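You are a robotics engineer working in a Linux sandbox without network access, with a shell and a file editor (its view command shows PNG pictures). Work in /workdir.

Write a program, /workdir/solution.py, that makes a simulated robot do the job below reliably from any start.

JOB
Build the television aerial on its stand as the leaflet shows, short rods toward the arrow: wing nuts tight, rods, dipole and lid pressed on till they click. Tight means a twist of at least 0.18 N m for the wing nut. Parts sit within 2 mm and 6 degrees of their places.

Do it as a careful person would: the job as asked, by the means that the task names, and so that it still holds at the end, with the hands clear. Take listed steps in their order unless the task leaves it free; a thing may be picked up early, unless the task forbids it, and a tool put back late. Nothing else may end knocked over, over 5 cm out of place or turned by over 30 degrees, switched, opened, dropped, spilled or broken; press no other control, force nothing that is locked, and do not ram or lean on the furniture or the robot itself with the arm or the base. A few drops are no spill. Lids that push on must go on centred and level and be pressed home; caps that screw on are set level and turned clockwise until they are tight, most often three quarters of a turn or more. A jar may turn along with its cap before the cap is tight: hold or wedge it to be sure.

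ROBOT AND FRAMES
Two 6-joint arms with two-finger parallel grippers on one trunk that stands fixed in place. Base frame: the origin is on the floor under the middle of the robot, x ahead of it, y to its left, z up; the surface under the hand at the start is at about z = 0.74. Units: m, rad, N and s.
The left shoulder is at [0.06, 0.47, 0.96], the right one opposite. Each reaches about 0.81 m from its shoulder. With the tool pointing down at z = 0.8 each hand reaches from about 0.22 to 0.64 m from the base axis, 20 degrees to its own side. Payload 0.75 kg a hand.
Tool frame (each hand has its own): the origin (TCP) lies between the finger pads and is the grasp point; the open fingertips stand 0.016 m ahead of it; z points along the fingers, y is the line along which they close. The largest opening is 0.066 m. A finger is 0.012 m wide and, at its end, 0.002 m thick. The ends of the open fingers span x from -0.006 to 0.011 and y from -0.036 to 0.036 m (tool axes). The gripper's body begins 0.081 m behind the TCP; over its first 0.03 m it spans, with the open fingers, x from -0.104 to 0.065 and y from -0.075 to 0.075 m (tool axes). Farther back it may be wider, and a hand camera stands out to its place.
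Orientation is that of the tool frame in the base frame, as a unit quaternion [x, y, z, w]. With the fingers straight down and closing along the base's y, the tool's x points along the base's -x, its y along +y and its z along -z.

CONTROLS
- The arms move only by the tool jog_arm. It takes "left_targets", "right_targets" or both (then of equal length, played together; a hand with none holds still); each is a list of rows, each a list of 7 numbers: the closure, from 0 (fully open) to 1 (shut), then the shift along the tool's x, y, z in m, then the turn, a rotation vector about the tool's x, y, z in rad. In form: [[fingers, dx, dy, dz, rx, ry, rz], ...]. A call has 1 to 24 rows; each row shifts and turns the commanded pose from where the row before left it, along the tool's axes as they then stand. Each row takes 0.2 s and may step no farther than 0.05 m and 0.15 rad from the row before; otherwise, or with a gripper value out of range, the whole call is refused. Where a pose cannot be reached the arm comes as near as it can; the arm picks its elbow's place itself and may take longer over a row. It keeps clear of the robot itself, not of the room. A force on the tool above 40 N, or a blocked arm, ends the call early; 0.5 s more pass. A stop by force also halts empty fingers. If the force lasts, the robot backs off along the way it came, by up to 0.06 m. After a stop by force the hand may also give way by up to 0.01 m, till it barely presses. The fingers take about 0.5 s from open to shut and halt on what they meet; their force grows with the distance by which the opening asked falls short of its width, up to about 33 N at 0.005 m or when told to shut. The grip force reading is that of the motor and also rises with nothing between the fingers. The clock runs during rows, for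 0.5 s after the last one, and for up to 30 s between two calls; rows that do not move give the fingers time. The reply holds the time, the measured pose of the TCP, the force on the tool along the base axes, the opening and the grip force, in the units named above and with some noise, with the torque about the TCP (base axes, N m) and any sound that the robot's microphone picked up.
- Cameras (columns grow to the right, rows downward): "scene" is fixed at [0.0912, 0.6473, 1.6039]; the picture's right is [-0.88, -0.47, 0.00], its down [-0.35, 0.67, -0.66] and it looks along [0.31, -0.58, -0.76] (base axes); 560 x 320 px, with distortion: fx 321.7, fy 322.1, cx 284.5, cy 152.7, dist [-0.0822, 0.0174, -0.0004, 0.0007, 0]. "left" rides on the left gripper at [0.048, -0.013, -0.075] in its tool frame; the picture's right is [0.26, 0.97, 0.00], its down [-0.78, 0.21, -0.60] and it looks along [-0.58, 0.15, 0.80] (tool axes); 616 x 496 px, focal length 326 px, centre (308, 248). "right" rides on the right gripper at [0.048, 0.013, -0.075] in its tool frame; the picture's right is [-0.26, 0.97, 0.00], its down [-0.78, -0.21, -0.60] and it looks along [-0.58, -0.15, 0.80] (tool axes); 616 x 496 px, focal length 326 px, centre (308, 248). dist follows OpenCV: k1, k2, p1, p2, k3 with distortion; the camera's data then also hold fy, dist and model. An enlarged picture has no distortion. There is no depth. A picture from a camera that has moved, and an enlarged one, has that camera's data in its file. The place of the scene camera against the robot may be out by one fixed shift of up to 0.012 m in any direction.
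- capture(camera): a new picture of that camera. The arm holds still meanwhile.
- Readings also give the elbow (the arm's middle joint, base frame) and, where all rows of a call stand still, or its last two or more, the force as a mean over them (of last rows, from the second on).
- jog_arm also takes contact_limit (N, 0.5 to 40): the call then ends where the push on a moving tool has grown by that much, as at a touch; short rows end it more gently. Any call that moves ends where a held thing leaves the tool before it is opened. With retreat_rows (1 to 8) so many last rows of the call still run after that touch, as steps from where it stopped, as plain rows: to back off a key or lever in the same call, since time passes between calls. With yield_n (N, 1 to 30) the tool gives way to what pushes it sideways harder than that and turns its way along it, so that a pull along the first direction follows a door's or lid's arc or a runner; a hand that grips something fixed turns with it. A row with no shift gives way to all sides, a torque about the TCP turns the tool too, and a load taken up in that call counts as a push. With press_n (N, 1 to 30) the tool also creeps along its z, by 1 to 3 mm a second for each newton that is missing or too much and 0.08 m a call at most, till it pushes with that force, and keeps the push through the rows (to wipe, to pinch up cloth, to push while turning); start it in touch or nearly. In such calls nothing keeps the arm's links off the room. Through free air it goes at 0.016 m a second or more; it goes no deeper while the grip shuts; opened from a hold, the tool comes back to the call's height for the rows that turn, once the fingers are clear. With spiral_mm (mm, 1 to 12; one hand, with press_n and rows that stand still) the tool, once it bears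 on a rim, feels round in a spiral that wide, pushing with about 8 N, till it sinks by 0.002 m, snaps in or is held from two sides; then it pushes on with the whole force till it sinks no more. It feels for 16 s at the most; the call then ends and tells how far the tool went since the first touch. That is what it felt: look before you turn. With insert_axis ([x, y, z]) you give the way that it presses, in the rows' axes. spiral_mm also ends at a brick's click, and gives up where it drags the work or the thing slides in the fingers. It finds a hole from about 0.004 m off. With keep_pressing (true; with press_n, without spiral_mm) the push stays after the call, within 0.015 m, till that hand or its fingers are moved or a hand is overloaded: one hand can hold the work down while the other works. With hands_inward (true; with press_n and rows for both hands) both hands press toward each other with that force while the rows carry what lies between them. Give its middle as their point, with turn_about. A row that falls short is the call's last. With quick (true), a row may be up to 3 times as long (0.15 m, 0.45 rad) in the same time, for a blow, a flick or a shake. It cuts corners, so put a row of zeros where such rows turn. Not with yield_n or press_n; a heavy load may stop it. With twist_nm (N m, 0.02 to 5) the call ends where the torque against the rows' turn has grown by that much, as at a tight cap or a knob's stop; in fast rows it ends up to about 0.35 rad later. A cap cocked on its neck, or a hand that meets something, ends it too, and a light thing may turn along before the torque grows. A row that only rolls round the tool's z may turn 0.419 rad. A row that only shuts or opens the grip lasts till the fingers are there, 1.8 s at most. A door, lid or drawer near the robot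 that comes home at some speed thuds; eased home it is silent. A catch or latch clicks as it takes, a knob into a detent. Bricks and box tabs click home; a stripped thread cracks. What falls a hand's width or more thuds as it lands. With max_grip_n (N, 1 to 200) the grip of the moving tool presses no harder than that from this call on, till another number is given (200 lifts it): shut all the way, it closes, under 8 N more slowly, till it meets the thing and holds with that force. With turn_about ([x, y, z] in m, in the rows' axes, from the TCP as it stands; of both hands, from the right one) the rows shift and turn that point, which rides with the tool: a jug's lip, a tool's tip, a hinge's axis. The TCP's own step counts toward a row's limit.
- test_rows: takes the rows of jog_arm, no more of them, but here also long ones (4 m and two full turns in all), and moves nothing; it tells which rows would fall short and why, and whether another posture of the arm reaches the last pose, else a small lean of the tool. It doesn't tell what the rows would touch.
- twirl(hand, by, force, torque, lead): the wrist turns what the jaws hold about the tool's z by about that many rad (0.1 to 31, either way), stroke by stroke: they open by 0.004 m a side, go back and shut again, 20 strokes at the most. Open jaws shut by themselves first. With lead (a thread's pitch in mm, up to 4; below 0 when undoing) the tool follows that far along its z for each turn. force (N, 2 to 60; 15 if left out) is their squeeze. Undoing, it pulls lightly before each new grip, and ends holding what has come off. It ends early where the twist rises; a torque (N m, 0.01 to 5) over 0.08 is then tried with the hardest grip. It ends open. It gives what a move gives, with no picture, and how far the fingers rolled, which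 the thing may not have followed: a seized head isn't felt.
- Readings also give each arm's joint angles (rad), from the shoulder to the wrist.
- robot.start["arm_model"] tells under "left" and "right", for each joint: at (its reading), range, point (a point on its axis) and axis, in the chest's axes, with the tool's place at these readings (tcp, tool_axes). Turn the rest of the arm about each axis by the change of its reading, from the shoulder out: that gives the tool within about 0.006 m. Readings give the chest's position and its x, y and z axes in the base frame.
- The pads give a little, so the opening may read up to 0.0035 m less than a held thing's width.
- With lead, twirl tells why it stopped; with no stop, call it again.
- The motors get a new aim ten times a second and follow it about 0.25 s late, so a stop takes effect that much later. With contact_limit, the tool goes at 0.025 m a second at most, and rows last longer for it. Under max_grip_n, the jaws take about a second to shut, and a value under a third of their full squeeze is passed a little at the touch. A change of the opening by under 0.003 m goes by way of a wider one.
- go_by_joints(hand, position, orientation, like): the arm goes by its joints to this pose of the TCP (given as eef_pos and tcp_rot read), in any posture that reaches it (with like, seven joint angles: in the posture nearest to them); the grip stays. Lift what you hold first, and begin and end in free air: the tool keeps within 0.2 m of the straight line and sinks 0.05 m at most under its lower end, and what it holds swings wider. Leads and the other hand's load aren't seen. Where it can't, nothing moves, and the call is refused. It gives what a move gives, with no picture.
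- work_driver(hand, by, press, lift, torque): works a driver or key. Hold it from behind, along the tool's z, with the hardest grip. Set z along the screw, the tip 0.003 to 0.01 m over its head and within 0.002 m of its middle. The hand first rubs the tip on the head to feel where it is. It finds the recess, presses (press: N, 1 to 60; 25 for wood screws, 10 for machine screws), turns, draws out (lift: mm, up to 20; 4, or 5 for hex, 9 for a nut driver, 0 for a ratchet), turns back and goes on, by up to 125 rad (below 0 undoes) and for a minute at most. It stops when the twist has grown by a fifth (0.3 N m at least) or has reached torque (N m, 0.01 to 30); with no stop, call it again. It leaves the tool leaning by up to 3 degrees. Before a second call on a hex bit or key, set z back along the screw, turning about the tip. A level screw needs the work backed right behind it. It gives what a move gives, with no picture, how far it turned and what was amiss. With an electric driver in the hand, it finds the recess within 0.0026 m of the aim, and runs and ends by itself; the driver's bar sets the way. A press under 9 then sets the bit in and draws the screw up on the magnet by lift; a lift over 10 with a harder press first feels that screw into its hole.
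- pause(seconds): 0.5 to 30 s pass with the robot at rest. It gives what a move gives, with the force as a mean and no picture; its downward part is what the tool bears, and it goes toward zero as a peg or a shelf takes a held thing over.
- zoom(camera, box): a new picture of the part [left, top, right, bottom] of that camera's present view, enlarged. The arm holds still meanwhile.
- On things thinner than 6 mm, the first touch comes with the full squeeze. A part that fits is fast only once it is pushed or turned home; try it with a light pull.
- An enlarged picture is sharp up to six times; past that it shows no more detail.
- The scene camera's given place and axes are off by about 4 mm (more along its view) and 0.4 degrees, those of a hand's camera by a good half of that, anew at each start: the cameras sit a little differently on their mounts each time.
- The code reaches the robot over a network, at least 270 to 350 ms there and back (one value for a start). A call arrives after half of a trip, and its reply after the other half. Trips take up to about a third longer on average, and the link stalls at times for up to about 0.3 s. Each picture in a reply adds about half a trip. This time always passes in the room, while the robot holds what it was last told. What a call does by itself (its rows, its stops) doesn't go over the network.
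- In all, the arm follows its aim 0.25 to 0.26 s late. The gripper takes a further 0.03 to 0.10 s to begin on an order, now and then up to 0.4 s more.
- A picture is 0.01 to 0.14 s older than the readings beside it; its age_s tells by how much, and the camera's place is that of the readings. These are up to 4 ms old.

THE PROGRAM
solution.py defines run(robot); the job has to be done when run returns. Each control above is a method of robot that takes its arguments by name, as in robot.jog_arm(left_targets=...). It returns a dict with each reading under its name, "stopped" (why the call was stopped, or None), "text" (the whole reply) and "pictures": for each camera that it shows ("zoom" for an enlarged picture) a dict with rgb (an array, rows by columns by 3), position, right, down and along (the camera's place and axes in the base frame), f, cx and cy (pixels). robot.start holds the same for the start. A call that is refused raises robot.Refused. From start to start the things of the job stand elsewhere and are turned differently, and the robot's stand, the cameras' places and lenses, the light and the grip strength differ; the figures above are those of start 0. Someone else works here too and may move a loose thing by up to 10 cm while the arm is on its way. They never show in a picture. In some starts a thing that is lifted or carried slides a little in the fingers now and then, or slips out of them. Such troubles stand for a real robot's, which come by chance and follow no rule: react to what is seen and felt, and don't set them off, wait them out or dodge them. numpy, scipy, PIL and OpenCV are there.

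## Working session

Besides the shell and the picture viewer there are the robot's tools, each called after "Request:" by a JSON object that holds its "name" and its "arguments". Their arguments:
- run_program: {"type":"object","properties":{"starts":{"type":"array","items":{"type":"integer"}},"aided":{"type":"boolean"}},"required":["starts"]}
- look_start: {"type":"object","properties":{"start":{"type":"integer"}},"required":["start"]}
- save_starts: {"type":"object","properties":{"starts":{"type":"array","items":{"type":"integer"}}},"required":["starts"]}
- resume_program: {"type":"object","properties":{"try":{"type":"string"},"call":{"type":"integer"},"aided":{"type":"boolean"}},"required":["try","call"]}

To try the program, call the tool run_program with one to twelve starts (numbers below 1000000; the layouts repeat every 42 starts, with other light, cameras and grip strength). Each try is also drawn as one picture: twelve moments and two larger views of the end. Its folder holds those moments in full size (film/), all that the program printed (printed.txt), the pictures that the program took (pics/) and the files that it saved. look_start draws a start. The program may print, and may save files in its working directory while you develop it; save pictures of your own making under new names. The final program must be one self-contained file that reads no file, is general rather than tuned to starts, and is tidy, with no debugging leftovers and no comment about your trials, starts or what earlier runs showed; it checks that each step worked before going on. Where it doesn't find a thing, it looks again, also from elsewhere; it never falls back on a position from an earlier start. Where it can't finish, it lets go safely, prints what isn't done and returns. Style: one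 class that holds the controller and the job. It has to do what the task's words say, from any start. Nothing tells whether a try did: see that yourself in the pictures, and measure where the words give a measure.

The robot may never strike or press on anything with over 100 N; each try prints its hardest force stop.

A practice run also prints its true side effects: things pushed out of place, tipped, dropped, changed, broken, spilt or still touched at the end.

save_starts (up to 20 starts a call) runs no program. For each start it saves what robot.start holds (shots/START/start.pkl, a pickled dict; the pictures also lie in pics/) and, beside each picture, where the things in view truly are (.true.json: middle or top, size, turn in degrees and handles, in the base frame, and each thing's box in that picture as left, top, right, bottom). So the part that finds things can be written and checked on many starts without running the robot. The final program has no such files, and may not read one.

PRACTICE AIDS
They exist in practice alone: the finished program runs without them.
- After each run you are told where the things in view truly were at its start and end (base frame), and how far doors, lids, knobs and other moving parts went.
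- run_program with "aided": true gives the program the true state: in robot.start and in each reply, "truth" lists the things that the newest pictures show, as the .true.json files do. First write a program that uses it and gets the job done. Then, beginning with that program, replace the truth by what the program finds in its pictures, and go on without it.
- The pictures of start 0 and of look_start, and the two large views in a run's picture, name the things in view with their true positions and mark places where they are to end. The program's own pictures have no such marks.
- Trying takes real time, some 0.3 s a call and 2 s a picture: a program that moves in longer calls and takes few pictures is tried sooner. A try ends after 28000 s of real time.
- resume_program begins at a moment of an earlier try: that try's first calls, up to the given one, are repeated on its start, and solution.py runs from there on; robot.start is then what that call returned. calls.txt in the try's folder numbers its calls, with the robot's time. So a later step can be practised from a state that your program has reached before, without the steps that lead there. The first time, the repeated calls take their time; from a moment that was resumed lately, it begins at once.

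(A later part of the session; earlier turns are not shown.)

```bash
cd /workdir; cat src/h_seek.py src/e_spot.py
```

```text
    # ---- finding the parts
    def keep(self, view, number, close=False):
        """Gives a view a frame of its own, so that it stays of use when the hand has moved on."""
        self.add(f'view {number}', view.camera, np.eye(4), np.full(6, 1e-6))
        view.camera, view.close = f'view {number}', close
        self.attach(view.camera, None)
        return view

    def enter(self, name, kind, T):
        """Enters a part that lies about at T."""
        self.add(name, None, T, np.ones(6), kind=kind)
        self.P[self.nodes[name].at, self.nodes[name].at] = lying_doubt(kind, T, 30)

    def forget(self, name):
        self.lost_at = self.pose(name)[:3, 3]
        self.attach(name, None)
        self.nodes[name].kind = None

    def ground(self, name):
        """Takes in that a part lies flat, if its foot is clearly on the mat or clearly beside it."""
        kind, T = self.nodes[name].kind, self.pose(name)
        rest = max(RESTS[kind], key=lambda U: U[2, :3] @ T[2, :3])
        flat = frame(turn(np.cross(T[:3, :3] @ rest[2, :3], UP)) @ T[:3, :3], T[:3, 3])
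        corners = move(inv(self.pose('mat')) @ flat, SHAPES[kind].corners)
        beyond = (np.abs(corners[corners[:, 2] < corners[:, 2].min() + 0.003, :2]) - MAT_SIZE / 2).max(1)
        if rest[2, :3] @ T[2, :3] > 0.95 and (beyond.max() < -0.006 or beyond.min() > 0.006):
            height = (MAT if beyond.max() < 0 else TABLE) - lowest(SHAPES[kind], flat)
            if abs(height) < 0.005:
                D, J = self.relative(name, None)
                A = adjoint(inv(frame(D[:3, :3])))
                H = A.T @ np.diag(1 / spread(1e3, 1e3, 0.6, 0.4, 0.4, 1e3) ** 2) @ A
                self.update(J, H, H @ offset(D, lifted(flat, height)))

    def shown(self, view, points):
        """The share of some points (base frame) that lie in the free area of a view."""
        uv = np.rint(project(view, move(inv(self.pose(view.camera)), points))).astype(int)
        uv = uv[((uv >= 0) & (uv < view.size)).all(1)]
        return view.free[uv[:, 1], uv[:, 0]].sum() / len(points)

    def distrust(self, kind, place):
        """How much more it takes to believe in a part at a place: where one was not borne out before, or where print looks like a nut."""
        printed = kind == 'nut' and (np.abs(move(inv(self.pose('mat')), place)[:2] - LABEL) < LABEL_SIZE / 2).all()
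        return 0.3 * printed + 0.08 * sum(other == kind and norm((place - there)[:2]) < 0.025 for other, there in self.refuted)

    def weigh(self, views, kind, T, seen_in):
        """How far all the views bear out that a part lies at T, as it was seen in one of them."""
        (first, K), option = self.chain(seen_in.camera), Rec(kind=kind, T=T, seen_in=seen_in, views=[], close=False)
        option.evidence = -self.distrust(kind, T[:3, 3])
        for view in views:
            shown = self.shown(view, move(T, CLOUDS[kind]))
            if shown > 0.3:
                camera, J = self.chain(view.camera)
                C = inv(camera) @ T
                J = adjoint(inv(first) @ T) @ K - adjoint(C) @ J
                found = search(view, TELLING[kind], C, J @ self.P @ J.T + np.diag(spread(2, 2, 3, 3, 3, 2) ** 2), view.blockers, 2)
                value = found.score * likeness(view, kind, found.C) - 0.004 * found.odd if found else 0
                value *= 1 if tilt(T) < 0.5 else 0.9 if tilt(T) < 2 else 0.8
                option.evidence += shown * (value - 0.22) * (2 if view.close else 1)
                option.close |= view.close
                option.views += [view] * (value > 0.25 and view is not seen_in)
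        return option

    def spots(self, views, kinds, only=None):
        """Where the views show something like the mark of a missing part of those kinds, first where they agree best."""
        kind = next(filter(self.missing, kinds), None)
        if kind is None:
            return []
        for view in views:
            view.blockers = self.blockers(view)
            view.free = ~silhouette(view, view.blockers, 4)
        found = [patches(view, self.pose(view.camera), kind, view.free) for view in views]
        for spot in itertools.chain(*found):
            values = [max((other.value for other in others if norm(other.place - spot.place) < 0.02), default=0)
                      for view, others in zip(views, found) if self.shown(view, spot.place[None])]
            spot.kinds, spot.rank = kinds, spot.value + (kind != 'boom') * 3 * sum(values) / (len(values) + 1) - 3 * self.distrust(kind, spot.place)
        wanted = [spot for spot in itertools.chain(*found) if (only is None or any(spot.view is view for view in only))
                  and (np.abs(move(inv(self.pose('mat')), spot.place)[:2]) < WORK_AREA).all()]
        return sorted(wanted, key=lambda spot: -spot.rank)

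    def missing(self, kind):
        names = [kind] if MARKS[kind].count == 1 else [f'{kind} {k + 1}' for k in range(MARKS[kind].count)]
        return [name for name in names if name not in self.nodes or not self.nodes[name].kind]

    def accept(self, option):
        """Enters a part that was found, unless another thing is in its place or it turns out to float or to be sunk."""
        kind, name = option.kind, self.missing(option.kind)[0]
        if distance(SHAPES[kind], move(inv(option.T), self.obstacles(self.layout()))) < -0.002:
            return False
        self.enter(name, kind, option.T)
        for view in [option.seen_in] + option.views:
            self.locate(view, name, tries=0 if view is option.seen_in else 3)
        log('accepted', name, round(option.evidence, 2), brief(self.pose(name)), len(option.views), 'low', round(lowest(SHAPES[kind], self.pose(name)) * 1e3))  # dev
        if not option.close and not TABLE - 0.007 < lowest(SHAPES[kind], self.pose(name)) < MAT + 0.007:
            self.nodes[name].kind = None
            return False
        self.ground(name)
        return True

    def explain(self, views, spot, kinds):
        """The part of those kinds, and its pose, that accounts best for a spot, and whether that is beyond doubt; or None.

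        The boom's row of holes looks alike in several poses, so those next to the best are weighed too."""
        view, camera, options = spot.view, self.pose(spot.view.camera), []
        for kind in filter(self.missing, kinds):
            poses = matches(view, camera, kind, guesses(spot, camera, kind, view.free), view.blockers)
            options += [self.weigh(views, kind, T, view) for T in poses]
        for _ in range(4 if options and 'boom' in kinds else 0):
            twins = [max(options, key=lambda option: option.evidence).T @ twin for twin in BOOM_TWINS]
            options += [self.weigh(views, 'boom', T, view) for T in twins if all(norm((T - o.T) @ [0.1, 0, 0, 1]) > 0.012 for o in options)]
        log('  spot', (spot.place[:2] * 1e3).round(), view.camera, round(spot.rank, 2), [f'{o.kind} {o.evidence:.2f} t{tilt(o.T) / DEG:.0f}' for o in options])  # dev
        if not options:
            return None
        best, *rivals = sorted(options, key=lambda option: -option.evidence)
        plain = tilt(best.T) < 0.5 and all(rival.evidence < (0.65 if best.kind == 'boom' else 0.8) * best.evidence for rival in rivals)
        best.sure = best.evidence > (0.55 if best.kind == 'boom' else 0.3) and (plain or best.close)
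        return best

    def recognise(self, views, patience, only=None):
        """Enters those of the missing parts that the views show clearly, or only those that catch the eye in some of them.

        Returns the spots that are left to explain, the most promising first."""
        left = []
        for kinds in FAMILIES:
            tried, failures, spots = [], 0, self.spots(views, kinds, only)
            while spots and failures < patience:
                spot = spots.pop(0)
                if sum(norm(other.place - spot.place) < 0.02 for other in tried) < 2:
                    best = self.explain(views, spot, kinds)
                    tried.append(spot)
                    if best and best.sure and self.accept(best):
                        spots = self.spots(views, kinds, only)
                    else:
                        failures += 1
                        spot.rank += 4 * max(best.evidence, 0) if best else 0
                        left.append(spot)
            left += spots
        return sorted(left, key=lambda spot: -spot.rank)

    def lacking(self):
        return [name for kind in MARKS for name in self.missing(kind)]

    def look_down(self, views, point, reach, hands=None):
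        """Adds to the views one of a point from about that far, from a side that it has not been seen from."""
        cameras = [self.pose(view.camera) for view in views]
        avoid = [T[:3, 2] for T in cameras if norm(T[:3, 3] + reach * T[:3, 2] - point) < 0.09]
        for hand in hands or HANDS[::1 if point[1] > 0 else -1]:
            if not self.load(hand):
                self.park(OTHER[hand])
                lookout = self.lookout(hand, point, reach, avoid)
                if lookout:
                    self.travel(hand, lookout.q, OPENING)
                    views.append(self.keep(self.picture(hand), len(views), reach < 0.26))
                    return

    def survey(self, views):
        for hand in HANDS:
            for x, y in SURVEY:
                self.look_down(views, np.array([x, y * SIDE[hand], MAT]), 0.34, [hand])

    def examine(self, views, spots, count):
        """Takes a close look at the most promising of the spots, until nothing is missing."""
        seen = []
        for spot in spots:
            if len(seen) < count and any(map(self.missing, spot.kinds)) and all(norm(spot.place - place) > 0.05 for place in seen):
                seen.append(spot.place)
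                before = len(views)
                for _ in range(2):
                    self.look_down(views, spot.place, 0.2)
                self.recognise(views, 3, views[before:])

    def seek(self, kind=None):
        """Looks for the missing parts: near the place where one was lost, and if that yields none of the kind that is needed,
        all over the table and once more from other sides."""
        views, place, self.lost_at = [], self.lost_at, None
        if place is not None:
            for _ in range(2):
                self.look_down(views, np.append(place[:2], MAT), 0.3)
            self.examine(views, self.recognise(views, 6), 2)
        for _ in range(2):
            if self.lacking() and not (kind and self.loose(kind)):
                self.survey(views)
                if not self.layout():
                    self.find_mat(views)
                self.dump_views(views)  # dev
                self.examine(views, self.recognise(views, 10), 8)
        if kind and not self.loose(kind):
            raise RuntimeError(f'no {kind} is to be found')

    def find_stand(self):
        """Looks for the stand after it has been pushed out of its place."""
        views = []
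        self.loosen('stand', 8 * SLIDING)
        for _ in range(2):
            self.look_down(views, self.pose('stand')[:3, 3], 0.33)
        if not [view for view in views if self.locate_work(view, spread(25, 25, 0.1, 0.03, 0.03, 6))]:
            raise RuntimeError('the stand is not to be found')
        self.shifted = False

    def find_mat(self, views):
        """Finds the mat as the rectangle of its size that holds the most blue, and lines the views up on its outline."""
        grid = np.stack(np.meshgrid(np.arange(0, 1, 0.005), np.arange(-0.8, 0.9, 0.005), [MAT], indexing='ij'), -1)[:, :, 0]
        votes, counts = np.zeros((2, *grid.shape[:2]), np.float32)
        for view in views:
            uv, free = project(view, move(inv(self.pose(view.camera)), grid)).astype(np.float32), ~silhouette(view, view.fingers, 4)
            votes += cv2.remap((2 * colour_map(view, 'blue') - 1) * free, uv, None, cv2.INTER_NEAREST)
            counts += cv2.remap(free.astype(np.float32), uv, None, cv2.INTER_NEAREST)
        score = cv2.blur(votes / (counts + 0.1), tuple(int(v) for v in np.rint(MAT_SIZE[::-1] / 0.005)), borderType=cv2.BORDER_CONSTANT)
        self.add('mat', None, shift(*grid[np.unravel_index(score.argmax(), score.shape)]), spread(25, 25, 0.3, 0.03, 0.03, 0.5))
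        for view in views:
            C, J = self.relative('mat', view.camera)
            cover, plain = J @ self.P @ J.T + np.diag(MAT_NOISE ** 2), mat_view(view, C)
            found = plain and search(plain, MAT_SHAPE, C, cover, view.fingers)
            if found and found.score > 0.4 and found.odd < 30:
                self.absorb(J, cover, found, MAT_NOISE)
            log('mat', view.camera, found and (round(found.score, 2), round(found.odd)))  # dev


# ---------------------------------------------------------------- telling the parts in a picture
def rest_poses(kind):
    """The ways in which a part can lie on a level surface (z = 0), upright first."""
    poses = [grounded(kind, np.eye(3))]
    for R in {'stand': (), 'boom': (), 'dipole': (ry(1.5), rx(3.1))}.get(kind, (rx(1.5), rx(-1.5), ry(1.5), ry(-1.5), ry(0.8), ry(-0.8), rx(3.1))):
        T = resting(kind, R)
        twins = [T[2, :3]] + [T[2, :3] * [-1, -1, 1]] * (kind != 'bracket')
        if T[2] @ np.append(np.array(MIDDLES[kind]) * MM, 1) < 0.03 and all(U[2, :3] @ up < 0.98 for U in poses for up in twins):
            poses.append(T)
    return poses


def mark(colour, size, count=1, point=None):
    """How a part catches the eye: by a patch of that colour and size (mm), at its middle or at a point."""
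    return Rec(colour=colour, size=size * MM, count=count, point=point)


MARKS = {'stand': mark('white', 30, point=(122, 0, 8.5)), 'dipole': mark('white', 45), 'lid': mark('orange', 45), 'clamp': mark('brass', 30),
         'boom': mark('long', 15), 'balun': mark('green', 30), **{colour: mark(colour, 17, 2) for colour in ('red', 'yellow', 'green')},
         'bracket': mark('black', 35), 'reflector': mark('black', 17, 3), 'nut': mark('busy', 18, 3)}
FAMILIES = [('lid',), ('dipole', 'stand'), ('red',), ('yellow', 'clamp'), ('green', 'balun'), ('reflector', 'bracket'), ('boom',), ('nut',)]
SURVEY = ((0.4, 0.05), (0.57, 0.1), (0.38, 0.28), (0.58, 0.32), (0.4, 0.52), (0.6, 0.52))
TELLING = {**SHAPES, 'boom': assemble(boom_shape(0.05))}
BOOM_TWINS = [frame(rz(a), (x * MM, 0, 0)) for x, a in ((55, 0), (-55, 0), (0, np.pi), (26, np.pi), (55, np.pi), (-55, np.pi))]
LABEL, LABEL_SIZE = np.array([-0.161, 0.405]), np.array([0.036, 0.09])
RESTS = {kind: rest_poses(kind) for kind in MARKS}
HUES = {'red': (-20, 11), 'orange': (11, 33), 'yellow': (31, 68), 'green': (80, 165), 'blue': (192, 232)}


@cached(18)
def colour_map(view, colour):
    """From 0 to 1, how far each pixel is of a colour, or busy with corners."""
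    hue, saturation, value = cv2.split(cv2.cvtColor(view.rgb.astype(np.float32) / 255, cv2.COLOR_RGB2HSV))
    if colour == 'busy':
        level = np.sqrt(np.maximum(cv2.cornerMinEigenVal(cv2.GaussianBlur(value, (0, 0), 0.7), 7), 0)) / 0.05
    elif colour == 'silver':
        level = cv2.dilate(np.minimum((value - 0.35) / 0.15, (0.4 - saturation) / 0.1), np.ones((3, 3), np.uint8))
    elif colour == 'brass':
        level = np.maximum(colour_map(view, 'yellow'), (view.rgb[..., 0] - 175.0) / 30)
    elif colour == 'white':
        level = np.minimum((value - 0.45) / 0.35, (0.4 - saturation) / 0.15)
    elif colour == 'black':
        level = np.minimum((0.66 - value) / 0.18, np.where(np.abs(hue - 212) < 25, (0.3 - saturation) / 0.1, (0.16 - saturation * value) / 0.06))
    else:
        low, high = HUES[colour]
        level = np.minimum((saturation - 0.2) / 0.15, (value - 0.1) / 0.1) * ((hue - low) % 360 < high - low)
    return level.clip(0, 1).astype(np.float32)


def silhouette(view, bodies, grow=2):
    """Which pixels some shapes cover."""
    mask = np.zeros(view.rgb.shape[:2], np.uint8)
    for shape, C in bodies:
        for solid in shape.solids:
            corners = move(C, solid.corners)
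            if corners[:, 2].max() > 0.01:
                corners[:, 2] = np.maximum(corners[:, 2], 0.01)
                cv2.fillConvexPoly(mask, cv2.convexHull(np.rint(project(view, corners)).astype(np.int32)), 1)
    return cv2.dilate(mask, np.ones((2 * grow + 1,) * 2, np.uint8)) > 0


def on_plane(view, camera, uv, height):
    """Where the rays through pixels meet a level plane."""
    rays = np.c_[(np.reshape(uv, (-1, 2)) - view.c) / view.f, np.ones(np.size(uv) // 2)] @ camera[:3, :3].T
    return camera[:3, 3] + rays * (height - camera[2, 3]) / np.minimum(rays[:, 2:], -0.05)


def mat_view(view, C):
    """A view that shows only the mat, which lies about at C, in white; or None."""
    blue = (colour_map(view, 'blue') > 0.5) & ~silhouette(view, view.fingers)
    rows, columns = np.nonzero(cv2.morphologyEx(blue.astype(np.uint8), cv2.MORPH_OPEN, np.ones((3, 3), np.uint8)))
    uv = np.c_[columns, rows]
    uv = uv[(np.abs(on_plane(view, inv(C), uv, 0)[:, :2]) < MAT_SIZE / 2 + 0.05).all(1)]
    if len(uv) < 3000:
        return None
    image = cv2.fillConvexPoly(np.zeros(view.rgb.shape, np.uint8), cv2.convexHull(uv.astype(np.int32)), (255, 255, 255))
    return Rec(**{**vars(view), 'rgb': image})


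def within_reach(points):
    return (points[:, 0] > 0.2) & (np.min([np.linalg.norm(points[:, :2] - SHOULDER[hand][:2], axis=1) for hand in HANDS], 0) < 0.8)


def patches(view, camera, kind, free):
    """The clearest patches like a part's mark in the free area of a picture: strength, place in the picture and on the table."""
    mark = MARKS[kind]
    if mark.colour == 'long':
        lines = cv2.createLineSegmentDetector().detect(cv2.cvtColor(view.rgb, cv2.COLOR_RGB2GRAY))[0]
        lines = np.zeros((0, 2, 2)) if lines is None else lines.reshape(-1, 2, 2).clip(0, view.size - 1)
        found = [(norm(b - a) / 300, (a + b) / 2) for a, b in lines if free[tuple(((a + b) / 2).astype(int)[::-1])]]
    else:
        sigma, level = 0.3 * mark.size * view.f / (camera[2, 3] - MAT), colour_map(view, mark.colour)
        around = cv2.blur(level * np.maximum(free, np.float32(0.3)), (int(8 * sigma) | 1,) * 2)
        found = peaks(cv2.GaussianBlur(level * free, (0, 0), sigma) - around, 60)
    spots = [Rec(value=value, view=view, uv=uv, place=on_plane(view, camera, uv, MAT + 0.015)[0]) for value, uv in found if value > 0.15]
    return [spot for k, spot in enumerate(spots)
            if within_reach(spot.place[None])[0] and all(norm(spot.place - other.place) > 0.015 for other in spots[:k])]


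def bearings(view, camera, uv, radius, free):
    """The three directions on the table in which most edges run around a pixel."""
    (x0, y0), (x1, y1) = np.maximum(uv - radius, 0).astype(int), (uv + radius + 1).astype(int)
    gx, gy = [g[y0:y1, x0:x1].sum(2) * free[y0:y1, x0:x1] for g in slopes(view, 1.5)]
    sizes = np.hypot(gx, gy)
    votes = np.bincount((np.arctan2(gx, -gy) / DEG % 180).astype(int).ravel() % 180, (sizes / (sizes + 30)).ravel() ** 2, 180)
    votes = np.convolve(np.tile(votes, 3), [1, 2, 3, 4, 3, 2, 1], 'same')[170:370].astype(np.float32)
    angles = [(k - 9.5) * DEG for _, (k, _) in peaks(cv2.dilate(votes[None], np.ones((1, 1))), 12) if 10 <= k < 190][:3]
    ways = [np.diff(on_plane(view, camera, [uv, uv + [np.cos(a), np.sin(a)]], MAT), axis=0)[0] for a in angles]
    return [math.atan2(y, x) for x, y, _ in ways]


def guesses(spot, camera, kind, free):
    """The poses worth trying for a part at a spot."""
    mark, view = MARKS[kind], spot.view
    yaws = bearings(view, camera, spot.uv, (0.012 if kind == 'boom' else 0.055) * view.f / (camera[2, 3] - MAT), free)
    yaws = np.arange(6) * np.pi / 12 if kind == 'nut' else yaws[:1 if kind == 'boom' else 3]
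    poses = []
    for rest in RESTS[kind]:
        point = move(rest, np.array(mark.point or MIDDLES[kind]) * MM)
        place = on_plane(view, camera, spot.uv, MAT + point[2])[0]
        quarters = (0, 2) if kind == 'boom' else (0, 1) if tilt(rest) < 0.1 and kind not in ('stand', 'bracket') else range(4)
        poses += [frame(rz(yaw + k * np.pi / 2), place) @ shift(x) @ shift(*-point) @ rest
                  for yaw in yaws for k in quarters for x in (np.arange(-0.28, 0.29, 0.025) if kind == 'boom' else (0,))]
    return poses


def likeness(view, kind, C):
    """From 0 to 1, how well the colours of a picture agree with a part at C."""
    colour, solids = MARKS[kind].colour, SHAPES[kind].solids
    area = lambda chosen, grow=0: silhouette(view, [(Rec(solids=chosen), C)], grow) & view.free
    body, tubes = (solids[:3], solids[3:]) if kind in ROD_LENGTHS else (solids, [])
    inside, around = area(body), area(body, 8) & ~area(body, 3)
    if inside.sum() < 10 or around.sum() < 10:
        return 0.5
    if colour in ('white', 'long', 'busy'):
        agreement = [2 - 2.2 * sum(colour_map(view, hue)[inside].mean() for hue in HUES)]
    else:
        contrast = colour_map(view, colour)[inside].mean() - colour_map(view, 'yellow' if colour == 'brass' else colour)[around].mean()
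        agreement = [(3 if kind == 'balun' else 2.2) * contrast]
    agreement += [2.5 * colour_map(view, 'silver')[mask].mean() - 0.3 for mask in (area([tube]) for tube in tubes) if mask.sum() > 30]
    return float(np.clip(min(agreement), 0, 1))


def lying_doubt(kind, T, sideways):
    """The covariance of a part that lies about at T, give or take some mm sideways. A small foot may lean on the mat's edge."""
    A, leaning = adjoint(frame(T[:3, :3])), 9 if kind in SMALL or kind in ROD_LENGTHS else 3
    return A @ np.diag(spread(sideways, sideways, 5, leaning, leaning, 5) ** 2) @ A.T


def matches(view, camera, kind, poses, blockers):
    """The poses (base frame) of the best upright and the best other fit of a part near any of the given ones."""
    eye, shape, ranked = inv(camera), TELLING[kind], []
    point, shrink = np.array(MARKS[kind].point or MIDDLES[kind]) * MM, 2 if kind in ('nut', 'boom') else 3
    cells = int(np.ceil((0.008 + 0.35 * MARKS[kind].size) * view.f / (camera[2, 3] - MAT) / shrink))
    for T in poses:
        for value, cell in peaks(slide(view, shape, eye @ T, cells, shrink), 1):
            middle = move(T, point)
            moved = on_plane(view, camera, project(view, move(eye, middle)) + (cell - cells) * shrink, middle[2])[0] - middle
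            ranked.append((value, shift(*moved) @ T))
    ranked = [T for _, T in sorted(ranked, key=lambda item: -item[0])]
    best = []
    for starts in ([T for T in ranked if tilt(T) < 0.1], [T for T in ranked if tilt(T) >= 0.1]):
        fits = []
        for T in starts[:4]:
            found = fit(view, shape, eye @ T, eye @ T, lying_doubt(kind, T, 8), 7, overlapping(view, shape, eye @ T, blockers))
            if found and found.score > 0.2:
                fits.append((found.score * likeness(view, kind, found.C) - 0.004 * found.odd, camera @ found.C))
        best += sorted(fits, key=lambda item: -item[0])[:1]
    return [T for value, T in best if value > max(0.18, 0.85 * best[0][0])]
```

```bash
cd /workdir; cat src/c_parts.py src/d_vision.py; cat src/z_dev.py src/t12.py
```

```text
def legs(length, height):
    """The two legs of a clip, which straddle the boom."""
    return [p for s in (-1, 1) for p in prism([(s * 11.1, 0), (s * 9.7, 0), (s * 7.9, 1.6), (s * 7.9, height), (s * 11.1, height)],
                                              -length, length, 'x', w=0.6)]


def stud(x, foot, top):
    return tube((x, 0, foot), (x, 0, top - 1), 2.8, ends=(0.5, 0)) + ring((x, 0, top), 2.0, rim=True)


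def rod_shape(half):
    return (box(-7, 7, -11.1, 11.1, 9.1, 23, 1.3, w=2) + legs(7, 9.1)
            + [p for s in (-1, 1) for p in tube((0, s * 11.1, 16), (0, s * half, 16), 4.7, ends=(1, 2), vague=1.2)])


def stand_shape():
    arrow = [(89.6, -9.2), (124.6, -9.2), (124.6, -22.4), (155, 0), (124.6, 22.4), (124.6, 9.2), (89.6, 9.2)]
    return (box(-170, 170, -42.5, 42.5, 0, 8.5, 2) + tube((-10.1, 0, 8.5), (-10.1, 0, 79.8), 12.4, ends=(0.5, 0))
            + box(-50.2, 30, -13.3, 13.3, 79.8, 85.8, 1.8) + stud(-35.1, 85.8, 112) + stud(14.9, 85.8, 112)
            + outline([(x, y, 8.6) for x, y in arrow]))


def boom_shape(sides=1.0):
    holes = [ring((x, 0, 15), 3.35 if abs(x) == 25 else 2.37, w=3) for x in (-125, -68, -25, 25, 70, 125, 180, 235, 290)]
    ends = [outline([(x, -7.5, 15), (x, 7.5, 15)]) for x in (-279.5, 305.5)] if sides < 1 else []
    return box(-279.5, 305.5, -7.5, 7.5, 0, 15, w=sides) + stud(-265, 15, 28) + sum(holes + ends, [])


def clamp_shape():
    return (box(-37.5, 37.5, -11.1, 11.1, 9, 12) + box(-37.5, 37.5, -11.1, -7.9, 0, 9) + box(-37.5, 37.5, 7.9, 11.1, 0, 9)
            + [p for x in (-25, 25) for p in ring((x, 0, 12), 3.7, w=2) + ring((x, 0, 9), 3.7, (0, 0, -1), 2)])


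def nut_shape():
    wing = [(5.3, 0), (12.25, 4.5), (16, 12.2), (14.5, 19), (9.35, 19), (5.3, 9.5)]
    return (tube((0, 0, 0), (0, 0, 9), 7.26) + ring((0, 0, 9), 3.3) + ring((0, 0, 0), 3.3, (0, 0, -1))
            + [p for s in (-1, 1) for p in prism([(s * x, z) for x, z in wing], -1.5, 1.5, 'y')])


def bracket_shape():
    pieces = box(-24.6, 25.4, -7.4, 7.4, 9.5, 13) + ring((-44.5, 0, 13), 3.5, w=2)
    for x0, x1 in ((-55.5, -24.6), (25.4, 43.3)):
        pieces += box(x0, x1, -11, 11, 9.5, 13) + box(x0, x1, -11, -8.1, 0, 9.5) + box(x0, x1, 8.1, 11, 0, 9.5)
    for x, top in STEPS:
        pieces += box(x - 12, x + 12, -7.4, 7.4, top - 12, top) + ring((x, 0, top), 2.4, w=2)
        if top > 25:
            pieces += box(x - 12, x - 7, -7, 7, 13, top - 12)
    return pieces


def dipole_shape():
    pieces = (box(-22.3, 22.3, -27, 27, 14.8, 22, 2.7) + box(-18.5, 18.5, -23.5, 23.5, 22, 28) + legs(20, 14.8)
              + outline([(14.5, 19.5, 28), (-14.5, 19.5, 28), (-14.5, -19.5, 28), (14.5, -19.5, 28)]))
    for s in (-1, 1):
        bow = [(16.45 * np.cos(a), s * (108 + 16.45 * np.sin(a)), 17.25) for a in np.linspace(0, np.pi, 5)]
        path = [(16.45, s * 27, 17.25)] + bow + [(-16.45, s * 27, 17.25)]
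        for a, b in zip(path, path[1:]):
            pieces += tube(a, b, 2.85, ends=(0, 0), vague=0.6)
    return pieces


def balun_shape():
    return box(-14, 14, -19, 19, 0, 1.3) + box(-8, 8, -10.6, 10.6, -2, 20, 3.4) + ring((0, 14.2, 1.5), 3) + ring((0, -14.2, 1.5), 3)


def lid_shape():
    return box(-22, 22, -27, 27, 0, 24, 1) + outline([(x, y, 0) for x, y in ((19, 24), (-19, 24), (-19, -24), (19, -24))], (0, 0, -1))


def finger_shape(s, apart=0.0):
    """A finger in the tool's frame, on side s and that many mm from the middle."""
    tip, root, knuckle, carrier = [(x0, x1, s * (apart + y0), s * (apart + y1), z) for x0, x1, y0, y1, z in (
        (-1.5, 8.6, 0.2, 1.7, 15.7), (-17.5, 17.5, 4.5, 22.2, -30), (-27, 29, 3, 25, -42), (-33, 29, 4, 25, -62))]
    return loft(tip, root) + loft(root, knuckle, w=0) + loft(knuckle, carrier, w=0)


STEPS = ((-4.5, 25), (19.5, 59), (43.4, 93))
ROD_LENGTHS = {'reflector': 139, 'red': 84, 'yellow': 74, 'green': 64}
SHAPES = {kind: assemble(pieces) for kind, pieces in {
    'stand': stand_shape(), 'boom': boom_shape(), 'clamp': clamp_shape(), 'nut': nut_shape(), 'bracket': bracket_shape(),
    'dipole': dipole_shape(), 'balun': balun_shape(), 'lid': lid_shape(),
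    **{kind: rod_shape(half) for kind, half in ROD_LENGTHS.items()}}.items()}
FINGERS = {s: assemble(finger_shape(s)) for s in (-1, 1)}
TABLE, MAT, MAT_SIZE, WORK_AREA = 0.740, 0.747, np.array([0.36, 0.9]), np.array([0.33, 0.72])
MAT_SHAPE = assemble(box(-180, 180, -450, 450, -2, 0))
SINGLE = ('stand', 'boom', 'clamp', 'bracket', 'dipole', 'balun', 'lid')


# ---------------------------------------------------------------- pictures (poses are in the camera's frame)
GAMMA = (np.arange(256, dtype=np.float32) / 255) ** 0.7 * 255


def make_view(picture):
    return Rec(rgb=picture['rgb'], f=picture['f'], c=np.array([picture['cx'], picture['cy']]) - 0.5,
               size=np.array(picture['rgb'].shape[1::-1]))


def project(view, p):
    return view.c + view.f * p[..., :2] / np.maximum(p[..., 2:], 1e-3)


def cached(count):
    """Keeps that many of the latest results of a function of a view and one more argument."""
    def decorate(function):
        results = {}

        def lookup(view, argument):
            key = id(view.rgb), argument
            results[key] = results.pop(key, None) or (view.rgb, function(view, argument))
            if len(results) > count:
                del results[next(iter(results))]
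            return results[key][1]
        return lookup
    return decorate


@cached(7)
def slopes(view, blur):
    image = cv2.GaussianBlur(cv2.LUT(view.rgb, GAMMA), (0, 0), blur)
    return [cv2.Sobel(image, cv2.CV_32F, *d, scale=(blur + 0.5) / 8) for d in ((1, 0), (0, 1))]


def hidden(eye, points, shape):
    """Which points the shape hides from the eye, all in the shape's frame."""
    n, d = shape.planes[..., :3], shape.planes[..., 3]
    room = (d - n @ eye)[..., None].astype(np.float32)
    rate = n.astype(np.float32) @ (points - eye).T.astype(np.float32)
    t = room / np.where(np.abs(rate) < 1e-9, 1e-9, rate)
    enter = np.where(rate < -1e-9, t, 0).max(1)
    leave = np.where(rate >= -1e-9, t, 1).min(1)
    return (enter < np.minimum(leave, 1)).any(0)


def edge_points(E, part, eye):
    """Points at the given parts of the edges E: place, direction, whether it faces the eye, whether it is on the outline."""
    t = E[:, 3:6] - E[:, :3]
    p = E[:, :3] + part[:, None] * t
    t /= np.linalg.norm(t, axis=1)[:, None]
    v = eye - p
    v /= np.linalg.norm(v, axis=1)[:, None]
    f1, f2, mid = (E[:, 6:9] * v).sum(1), (E[:, 9:12] * v).sum(1), E[:, 6:9] + E[:, 9:12]
    smooth = ~E[:, 6:9].any(1)
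    rim = smooth | (f1 * f2 < 0)
    side = np.cross(t, v)
    side *= np.where((side * mid).sum(1) < 0, -1, 1)[:, None]
    out = np.where(rim[:, None], side, mid)
    out /= np.linalg.norm(out, axis=1)[:, None] + 1e-12
    return p + E[:, 12:13] * out, t, smooth | (np.maximum(f1, f2) > 0.06), rim


def samples(view, shape, C, blockers=(), count=300):
    """About count points on those edges of a shape that the view can show."""
    eye, E = inv(C)[:3, 3], shape.edges
    a, b = move(C, E[:, :3]), move(C, E[:, 3:6])
    along = a + np.linspace(0, 1, 25)[:, None, None] * (b - a)
    uv = project(view, along)
    inside = (along[..., 2] > 0.02) & (np.abs(uv - view.size / 2) < view.size / 2 + 20).all(2)
    seen = (np.linalg.norm(np.diff(uv, axis=0), axis=2).clip(0, 200) * (inside[1:] | inside[:-1])).T
    run = np.cumsum((seen * np.maximum(E[:, 13:14], 1)).ravel())
    marks = np.arange(0.5, run[-1], max(run[-1] / (2.2 * count), 1.5))
    k = np.searchsorted(run, marks)
    before = np.r_[0, run][k]
    index, part = k // 24, (k % 24 + (marks - before) / (run[k] - before)) / 24
    p, t, keep, rim = edge_points(E[index], part, eye)
    q = move(C, p)
    keep &= (q[:, 2] > 0.02) & (np.abs(project(view, q) - view.size / 2) < view.size / 2 - 3).all(1)
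    keep[keep] = ~hidden(eye, p[keep], shape)
    free = keep.sum()
    for other, U in blockers:
        D = inv(U) @ C
        keep[keep] = ~hidden(move(D, eye), move(D, p[keep]), other)
    sharp = rim | (E[index, 6:9] == E[index, 9:12]).all(1)
    weight = np.minimum(E[index, 13], 1) * np.where(sharp, 1.0, np.where(E[index, 12] > 0, 0.25, 0.6))
    return Rec(p=p[keep], t=t[keep], w=weight[keep], vague=E[index[keep], 14], share=keep.sum() / max(free, 1))


def overlapping(view, shape, C, bodies, margin=30):
    """Those of the bodies that lie within some pixels of a shape in the picture."""
    own = project(view, move(C, shape.corners))
    low, high = np.maximum(own.min(0) - margin, 0), np.minimum(own.max(0) + margin, view.size)
    spans = [project(view, move(U, other.corners)) for other, U in bodies]
    return [body for body, uv in zip(bodies, spans) if (uv.max(0) > low).all() and (uv.min(0) < high).all()]


def image_edges(view, C, s):
    """Pixel places and normals of sampled edges, and how a nudge of the shape moves them along the normals."""
    q, t = move(C, s.p), s.t @ C[:3, :3].T
    d = t[:, :2] - q[:, :2] * (t[:, 2:] / q[:, 2:])
    n = np.c_[-d[:, 1], d[:, 0]] / (np.linalg.norm(d, axis=1)[:, None] + 1e-12)
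    g = (np.c_[n, -(n * q[:, :2]).sum(1) / q[:, 2]] * (view.f / q[:, 2:])) @ C[:3, :3]
    return project(view, q), n, np.c_[g, np.cross(s.p, g)]


def crossings(view, uv, n, reach, blur):
    """The strongest picture edges across each point: distance along the normal, and strength from 0 to 1."""
    step = max(0.7 * blur, 0.6)
    k = np.arange(-np.ceil(reach / step) - 1, np.ceil(reach / step) + 2) * step
    x, y = [(uv[:, i:i + 1] + n[:, i:i + 1] * k).astype(np.float32) for i in (0, 1)]
    gx, gy = [cv2.remap(g, x, y, cv2.INTER_LINEAR, borderValue=0) for g in slopes(view, blur)]
    nx, ny = n[:, 0, None, None], n[:, 1, None, None]
    across, along = np.linalg.norm(gx * nx + gy * ny, axis=2), np.linalg.norm(gy * nx - gx * ny, axis=2)
    left, mid, right = across[:, :-2], across[:, 1:-1], across[:, 2:]
    clean = np.maximum(mid - 1.5 * along[:, 1:-1] - 1.5, 0) * ((mid >= left) & (mid > right))
    place = k[1:-1] + step * 0.5 * (left - right) / np.minimum(left - 2 * mid + right, -1e-6)
    top = np.argsort(-clean, axis=1)[:, :4]
    clean = np.take_along_axis(clean, top, 1)
    return np.take_along_axis(place, top, 1).clip(-2 * reach, 2 * reach), clean / (clean + 7.0)


def fit(view, shape, C, prior, cover, reach, blockers=()):
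    """Refines the pose C on the picture's edges, given a prior pose and its covariance."""
    info = np.linalg.inv(cover)
    for width in [w for w in (reach, reach / 2) if w > 3.5] + [3.0]:
        s = samples(view, shape, C, blockers)
        if len(s.p) < 12:
            return None
        uv, n, J = image_edges(view, C, s)
        D, strength = crossings(view, uv, n, width + 1, 0.8 if width < 6 else 1.5 if width < 16 else 3.0)
        W = s.w * min(1.0, 60 / s.w.sum())
        floor = np.hypot(0.5, s.vague * np.linalg.norm(J[:, :3], axis=1))
        x, away = np.zeros(6), offset(prior, C)
        for sigma in np.geomspace(width / 2, width / 5, 7):
            sigma = np.maximum(sigma, floor)
            like = strength * np.exp(-0.5 * ((D - (J @ x)[:, None]) / sigma[:, None]) ** 2)
            share = like / (like.sum(1, keepdims=True) + 0.15) * (W / sigma ** 2)[:, None]
            H = J.T @ (share.sum(1)[:, None] * J)
            x = np.linalg.solve(H + info, J.T @ (share * D).sum(1) - info @ away)
        C = nudge(C, x)
    away = offset(prior, C)
    return Rec(C=C, H=H, away=away, score=float(like.max(1) @ W / W.sum()), odd=float(away @ info @ away), middle=s.p.mean(0), share=s.share)


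@cached(10)
def direction_maps(view, shrink):
    """Edge strength in eight directions on a coarser grid."""
    gx, gy = slopes(view, 0.8 if shrink < 3 else 1.5)
    xx, xy, yy = (gx * gx).sum(2), (gx * gy).sum(2), (gy * gy).sum(2)
    size = np.maximum(np.sqrt(np.hypot(xx - yy, 2 * xy)) - 2.0, 0)
    size /= size + 8.0
    angle, maps = 0.5 * np.arctan2(2 * xy, xx - yy), []
    for k in range(8):
        m = np.maximum(np.cos(2 * (angle - np.float32(k * np.pi / 8))), 0)
        m = cv2.dilate(size * m * m * m, np.ones((shrink, shrink), np.uint8))
        m = cv2.resize(m, None, fx=1 / shrink, fy=1 / shrink, interpolation=cv2.INTER_AREA)
        maps.append(m - 0.6 * cv2.blur(m, (9, 9)))
    return np.array(maps)


def slide(view, shape, C, cells, shrink, blockers=()):
    """How well the shape's edges match at each shift in the picture, on a grid of shrink pixels."""
    s = samples(view, shape, C, blockers, 110)
    total = np.zeros((2 * cells + 1,) * 2, np.float32)
    if len(s.p) < 6:
        return total
    maps = direction_maps(view, shrink)
    uv, n, _ = image_edges(view, C, s)
    places = np.rint((uv + 0.5) / shrink - 0.5).astype(int)
    turns = np.rint(np.arctan2(n[:, 1], n[:, 0]) * 8 / np.pi).astype(int) % 8
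    for (x, y), k, w in zip(places.tolist(), turns.tolist(), s.w.tolist()):
        patch = maps[k, max(y - cells, 0):y + cells + 1, max(x - cells, 0):x + cells + 1]
        top, left = max(cells - y, 0), max(cells - x, 0)
        total[top:top + patch.shape[0], left:left + patch.shape[1]] += w * patch
    return total / s.w.sum()


def peaks(score, count):
    y, x = np.nonzero((score >= cv2.dilate(score, np.ones((3, 3), np.uint8))) & (score > 0))
    return [(float(score[y[i], x[i]]), np.array([x[i], y[i]])) for i in np.argsort(-score[y, x])[:count]]


def search(view, shape, prior, cover, blockers=(), tries=4):
    """The best fit of a shape anywhere within the covariance of its prior pose, or None."""
    blockers = overlapping(view, shape, prior, blockers)
    s = samples(view, shape, prior, blockers, 110)
    if len(s.p) < 10:
        return None
    J = image_edges(view, prior, s)[2]
    doubt = np.sqrt(np.percentile(((J @ cover) * J).sum(1), 90))
    starts = [prior]
    if doubt > 2.5 and tries:
        middle = s.p.mean(0)
        x, y, z = move(prior, middle)
        G = view.f / z * np.array([[1, 0, -x / z], [0, 1, -y / z]]) @ prior[:3, :3] @ adjoint(shift(*middle))[:3]
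        shifts = G @ cover @ G.T + np.eye(2)
        gain = cover @ G.T @ np.linalg.inv(shifts)
        root = np.linalg.cholesky(cover - gain @ G @ cover + 1e-14 * np.eye(6))
        _, sizes, ways = np.linalg.svd(J @ root / np.sqrt(len(J)), full_matrices=False)
        shrink = 2 if doubt < 6 and sizes[1] < 1.5 else 3 if sizes[1] < 2.5 else 5
        cells = int(np.clip(3.2 * np.sqrt(np.linalg.eigvalsh(shifts)[1]) / shrink, 2, 50))
        grid = np.stack(np.meshgrid(*[np.arange(-cells, cells + 1.0) * shrink] * 2), -1)
        likely = np.exp(-0.02 * ((grid @ np.linalg.inv(shifts)) * grid).sum(2))
        steps, found = min(int(3.5 * sizes[0] / shrink), 9), []
        for amount in np.linspace(-2.5, 2.5, 2 * steps + 1) if steps else [0.0]:
            bend = amount * root @ ways[0]
            score = slide(view, shape, nudge(prior, bend), cells, shrink, blockers) * likely * np.exp(-0.02 * amount ** 2)
            found += [(value, bend + gain @ grid[v, u]) for value, (u, v) in peaks(score.astype(np.float32), 3)]
        starts += [nudge(prior, x) for _, x in sorted(found, key=lambda item: -item[0])[:tries]]
    fits = [fit(view, shape, C, prior, cover, float(np.clip(2.5 * doubt, 4, 9)), blockers) for C in starts]
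    return max(filter(None, fits), key=lambda f: f.score - 0.003 * f.odd, default=None)



# ================= development only
import pickle, os, json, time, sys, traceback
np.set_printoptions(precision=2, suppress=True, linewidth=200)
KINDS = {'aerial stand': 'stand', 'aerial boom': 'boom', 'boom clamp': 'clamp', 'reflector bracket': 'bracket', 'balun board': 'balun', 'wing nut': 'nut',
         'folded dipole': 'dipole', 'dipole lid': 'lid', 'reflector rod': 'reflector', 'long director rod': 'red', 'medium director rod': 'yellow', 'short director rod': 'green'}
def log(*a):
    with open('log.txt', 'a') as f: print(f'[{Spy.count}]', *a, file=f)
def mm(x): return (np.array(x) / [MM, MM, MM, DEG, DEG, DEG]).round(1)
def brief(T): return f'{(T[:3,3]*1e3).round(1)} yaw {heading(T)/DEG:.1f} up {(T[:3,2]/DEG).round(1)[:2]}'
class Spy:
    count = 0; limit = 1e9
    def __init__(s, robot): s.r = robot; s.start = robot.start; s.Refused = robot.Refused
    def __getattr__(s, name):
        f = getattr(s.r, name)
        def g(**k):
            r = f(**k); Spy.count += 1
            if r.get('time_s', 0) > Spy.limit: raise SystemExit('time limit')
            extra = [l for l in r['text'].split('\n') if not l.startswith(('time_s', 'left_', 'right_', 'chest', 'truth', 'left joints', 'right joints', 'stops so far'))] if name not in ('capture', 'zoom') else [l for l in r['text'].split('\n') if 'heard' in l]
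            if r.get('stopped') or extra: log('   reply', name, r.get('stopped'), [e for e in extra if e])
            with open('trace.txt', 'a') as t: print(Spy.count, name, {a: (len(v) if 'targets' in a else v) for a, v in k.items() if a not in ('like', 'position', 'orientation')}, r.get('time_s'), *[r.get(h + x) for h in HANDS if h in str(k) for x in ('_eef_pos', '_joint angles', '_force', '_ft_torque', '_gripper_width')], file=t)
            if 'truth' in r: Spy.truth = r['truth']
            return r
        return g
def overlay(view, items):
    im = ((view.rgb[..., ::-1] / 255.) ** 0.7 * 255).astype(np.uint8).copy() if not hasattr(view, 'im') else view.im
    for shape, C, bl, col in items:
        s = samples(view, shape, C, bl, 500)
        if len(s.p):
            for x, y in np.rint(image_edges(view, C, s)[0]).astype(int): im[y, x] = col
    view.im = im
    return im
def trace_fit(self, view, name, found, good, wide, shape):
    if not hasattr(view, 'n'):
        view.n = Spy.count; os.makedirs('fit', exist_ok=True)
    if good or not name.startswith('nut'):
        C = found.C if found else inv(self.pose(view.camera)) @ self.pose(name.strip('+'))
        cv2.imwrite(f'fit/{view.n:04d}.jpg', overlay(view, [(shape, C, self.blockers(view, self.mounted if '+' in name else [name]), ((255, 0, 255) if wide else (255, 255, 0) if '+' in name else (0, 255, 255)) if good else (0, 0, 255))]), [1, 93])
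    log('  wide' if wide else '  fit', name, 'none' if not found else f'{"ok" if good else "BAD"} score {found.score:.2f} odd {found.odd:.1f} share {found.share:.2f} away {mm(found.away)}')
AerialBuilder.trace_fit = trace_fit
def checkpoint(self, tag):
    os.makedirs('state', exist_ok=True)
    d = {k: v for k, v in vars(self).items() if k != 'robot'}; d['_start'] = self.robot.start; d['_count'] = Spy.count
    pickle.dump(d, open(f'state/{Spy.count:04d}_{tag}.pkl', 'wb')); log('CHECKPOINT', tag, 't', self.reply['time_s'], 'cpu', round(time.process_time()), 'wall', time.strftime('%H:%M:%S'))
AerialBuilder.checkpoint = checkpoint
def revive(robot, path):
    d = pickle.load(open(path, 'rb')); b = AerialBuilder.__new__(AerialBuilder)
    spy = Spy(robot); spy.start = d.pop('_start'); Spy.count = d.pop('_count'); vars(b).update(d); b.robot = spy
    return b
def begin(robot):
    if robot.start.get('time_s', 1) > 0 or 'left_eef_pos' not in robot.start:
        paths = open('/workdir/src/resume.txt').read().strip().split('\n')
        gap = lambda p: abs(pickle.load(open(p, 'rb'))['reply']['time_s'] - robot.start.get('time_s', 0))
        return revive(robot, min(paths, key=gap))
    return AerialBuilder(Spy(robot))
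def true_pose(t):
    kind = KINDS[t['name']]; c = SHAPES[kind].corners; mid = (c.min(0) + c.max(0)) / 2
    if kind == 'balun': mid[2] = 0.01
    return kind, frame(rz(t['yaw'] * DEG), t['centre']) @ shift(*-mid)
def from_truth(self, things):
    n = {}
    for t in things:
        kind, T = true_pose(t); n[kind] = n.get(kind, 0) + 1
        self.add(f'{kind} {n[kind]}' if kind in ('nut', *ROD_LENGTHS) else kind, None, T, spread(1, 1, 0.5, 0.2, 0.2, 0.6), kind=kind)
def show_truth(self, hand, *kinds, above=0.):
    if 'truth' not in self.robot.start: return
    r = self.robot.capture(camera='scene')
    for t in ([] if 'truth' not in r else r['truth']['things'] if isinstance(r['truth'], dict) else r['truth']):
        if KINDS.get(t['name']) in kinds and t['centre'][2] > above: log('   TRUTH', {k: v for k, v in t.items() if k not in ('box', 'size')})

def state(b, hand, tag=''):
    r = b.reply
    log(tag, 'F', r[hand + '_force'], 'M', r[hand + '_ft_torque'], 'w', r[hand + '_gripper_width'], r[hand + '_gripper_force'], 'lag', ((b.q[hand] - b.aim[hand]) * 1e3).round(0), 'tool', (b.pose(hand)[:3, 3] * 1e3).round(1))

def dump_views(self, views):
    pickle.dump(dict(shots=[dict(rgb=v.rgb, f=v.f, c=v.c, hand=v.hand, q=v.q, width=v.width, close=v.close, truth=[]) for v in views], start=self.robot.start), open('survey.pkl', 'wb'))
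AerialBuilder.dump_views = dump_views
def run(robot):
    b = begin(robot); Spy.limit = LIMIT
    try:
        if not b.layout():
            b.attempt(b.prepare); log('LAYOUT', b.lacking(), *[f'\n    {n} {brief(T)}' for n, (k, T) in b.layout().items()]); b.checkpoint('survey')
        while len(b.mounted) < min(len(b.steps), UPTO):
            step = b.steps[len(b.mounted)]
            if not b.complete():
                log('GAVE UP', step.kind); print('GAVE UP', step.kind); b.placed = None
                if step.kind == 'boom': break
                for hand in HANDS: any(b.attempt(b.retire, hand) for _ in range(2))
                b.steps = b.steps[:len(b.mounted)] + [s for s in b.steps[len(b.mounted) + 1:] if s.on != step.kind]
        for hand in HANDS: b.attempt(b.retire, hand)
        print('mounted', len(b.mounted), 't', b.reply['time_s'])
    except BaseException:
        log(traceback.format_exc()); print(traceback.format_exc()[-100:], len(b.mounted))
LIMIT, UPTO, PATIENCE = 3100, 99, 5
```

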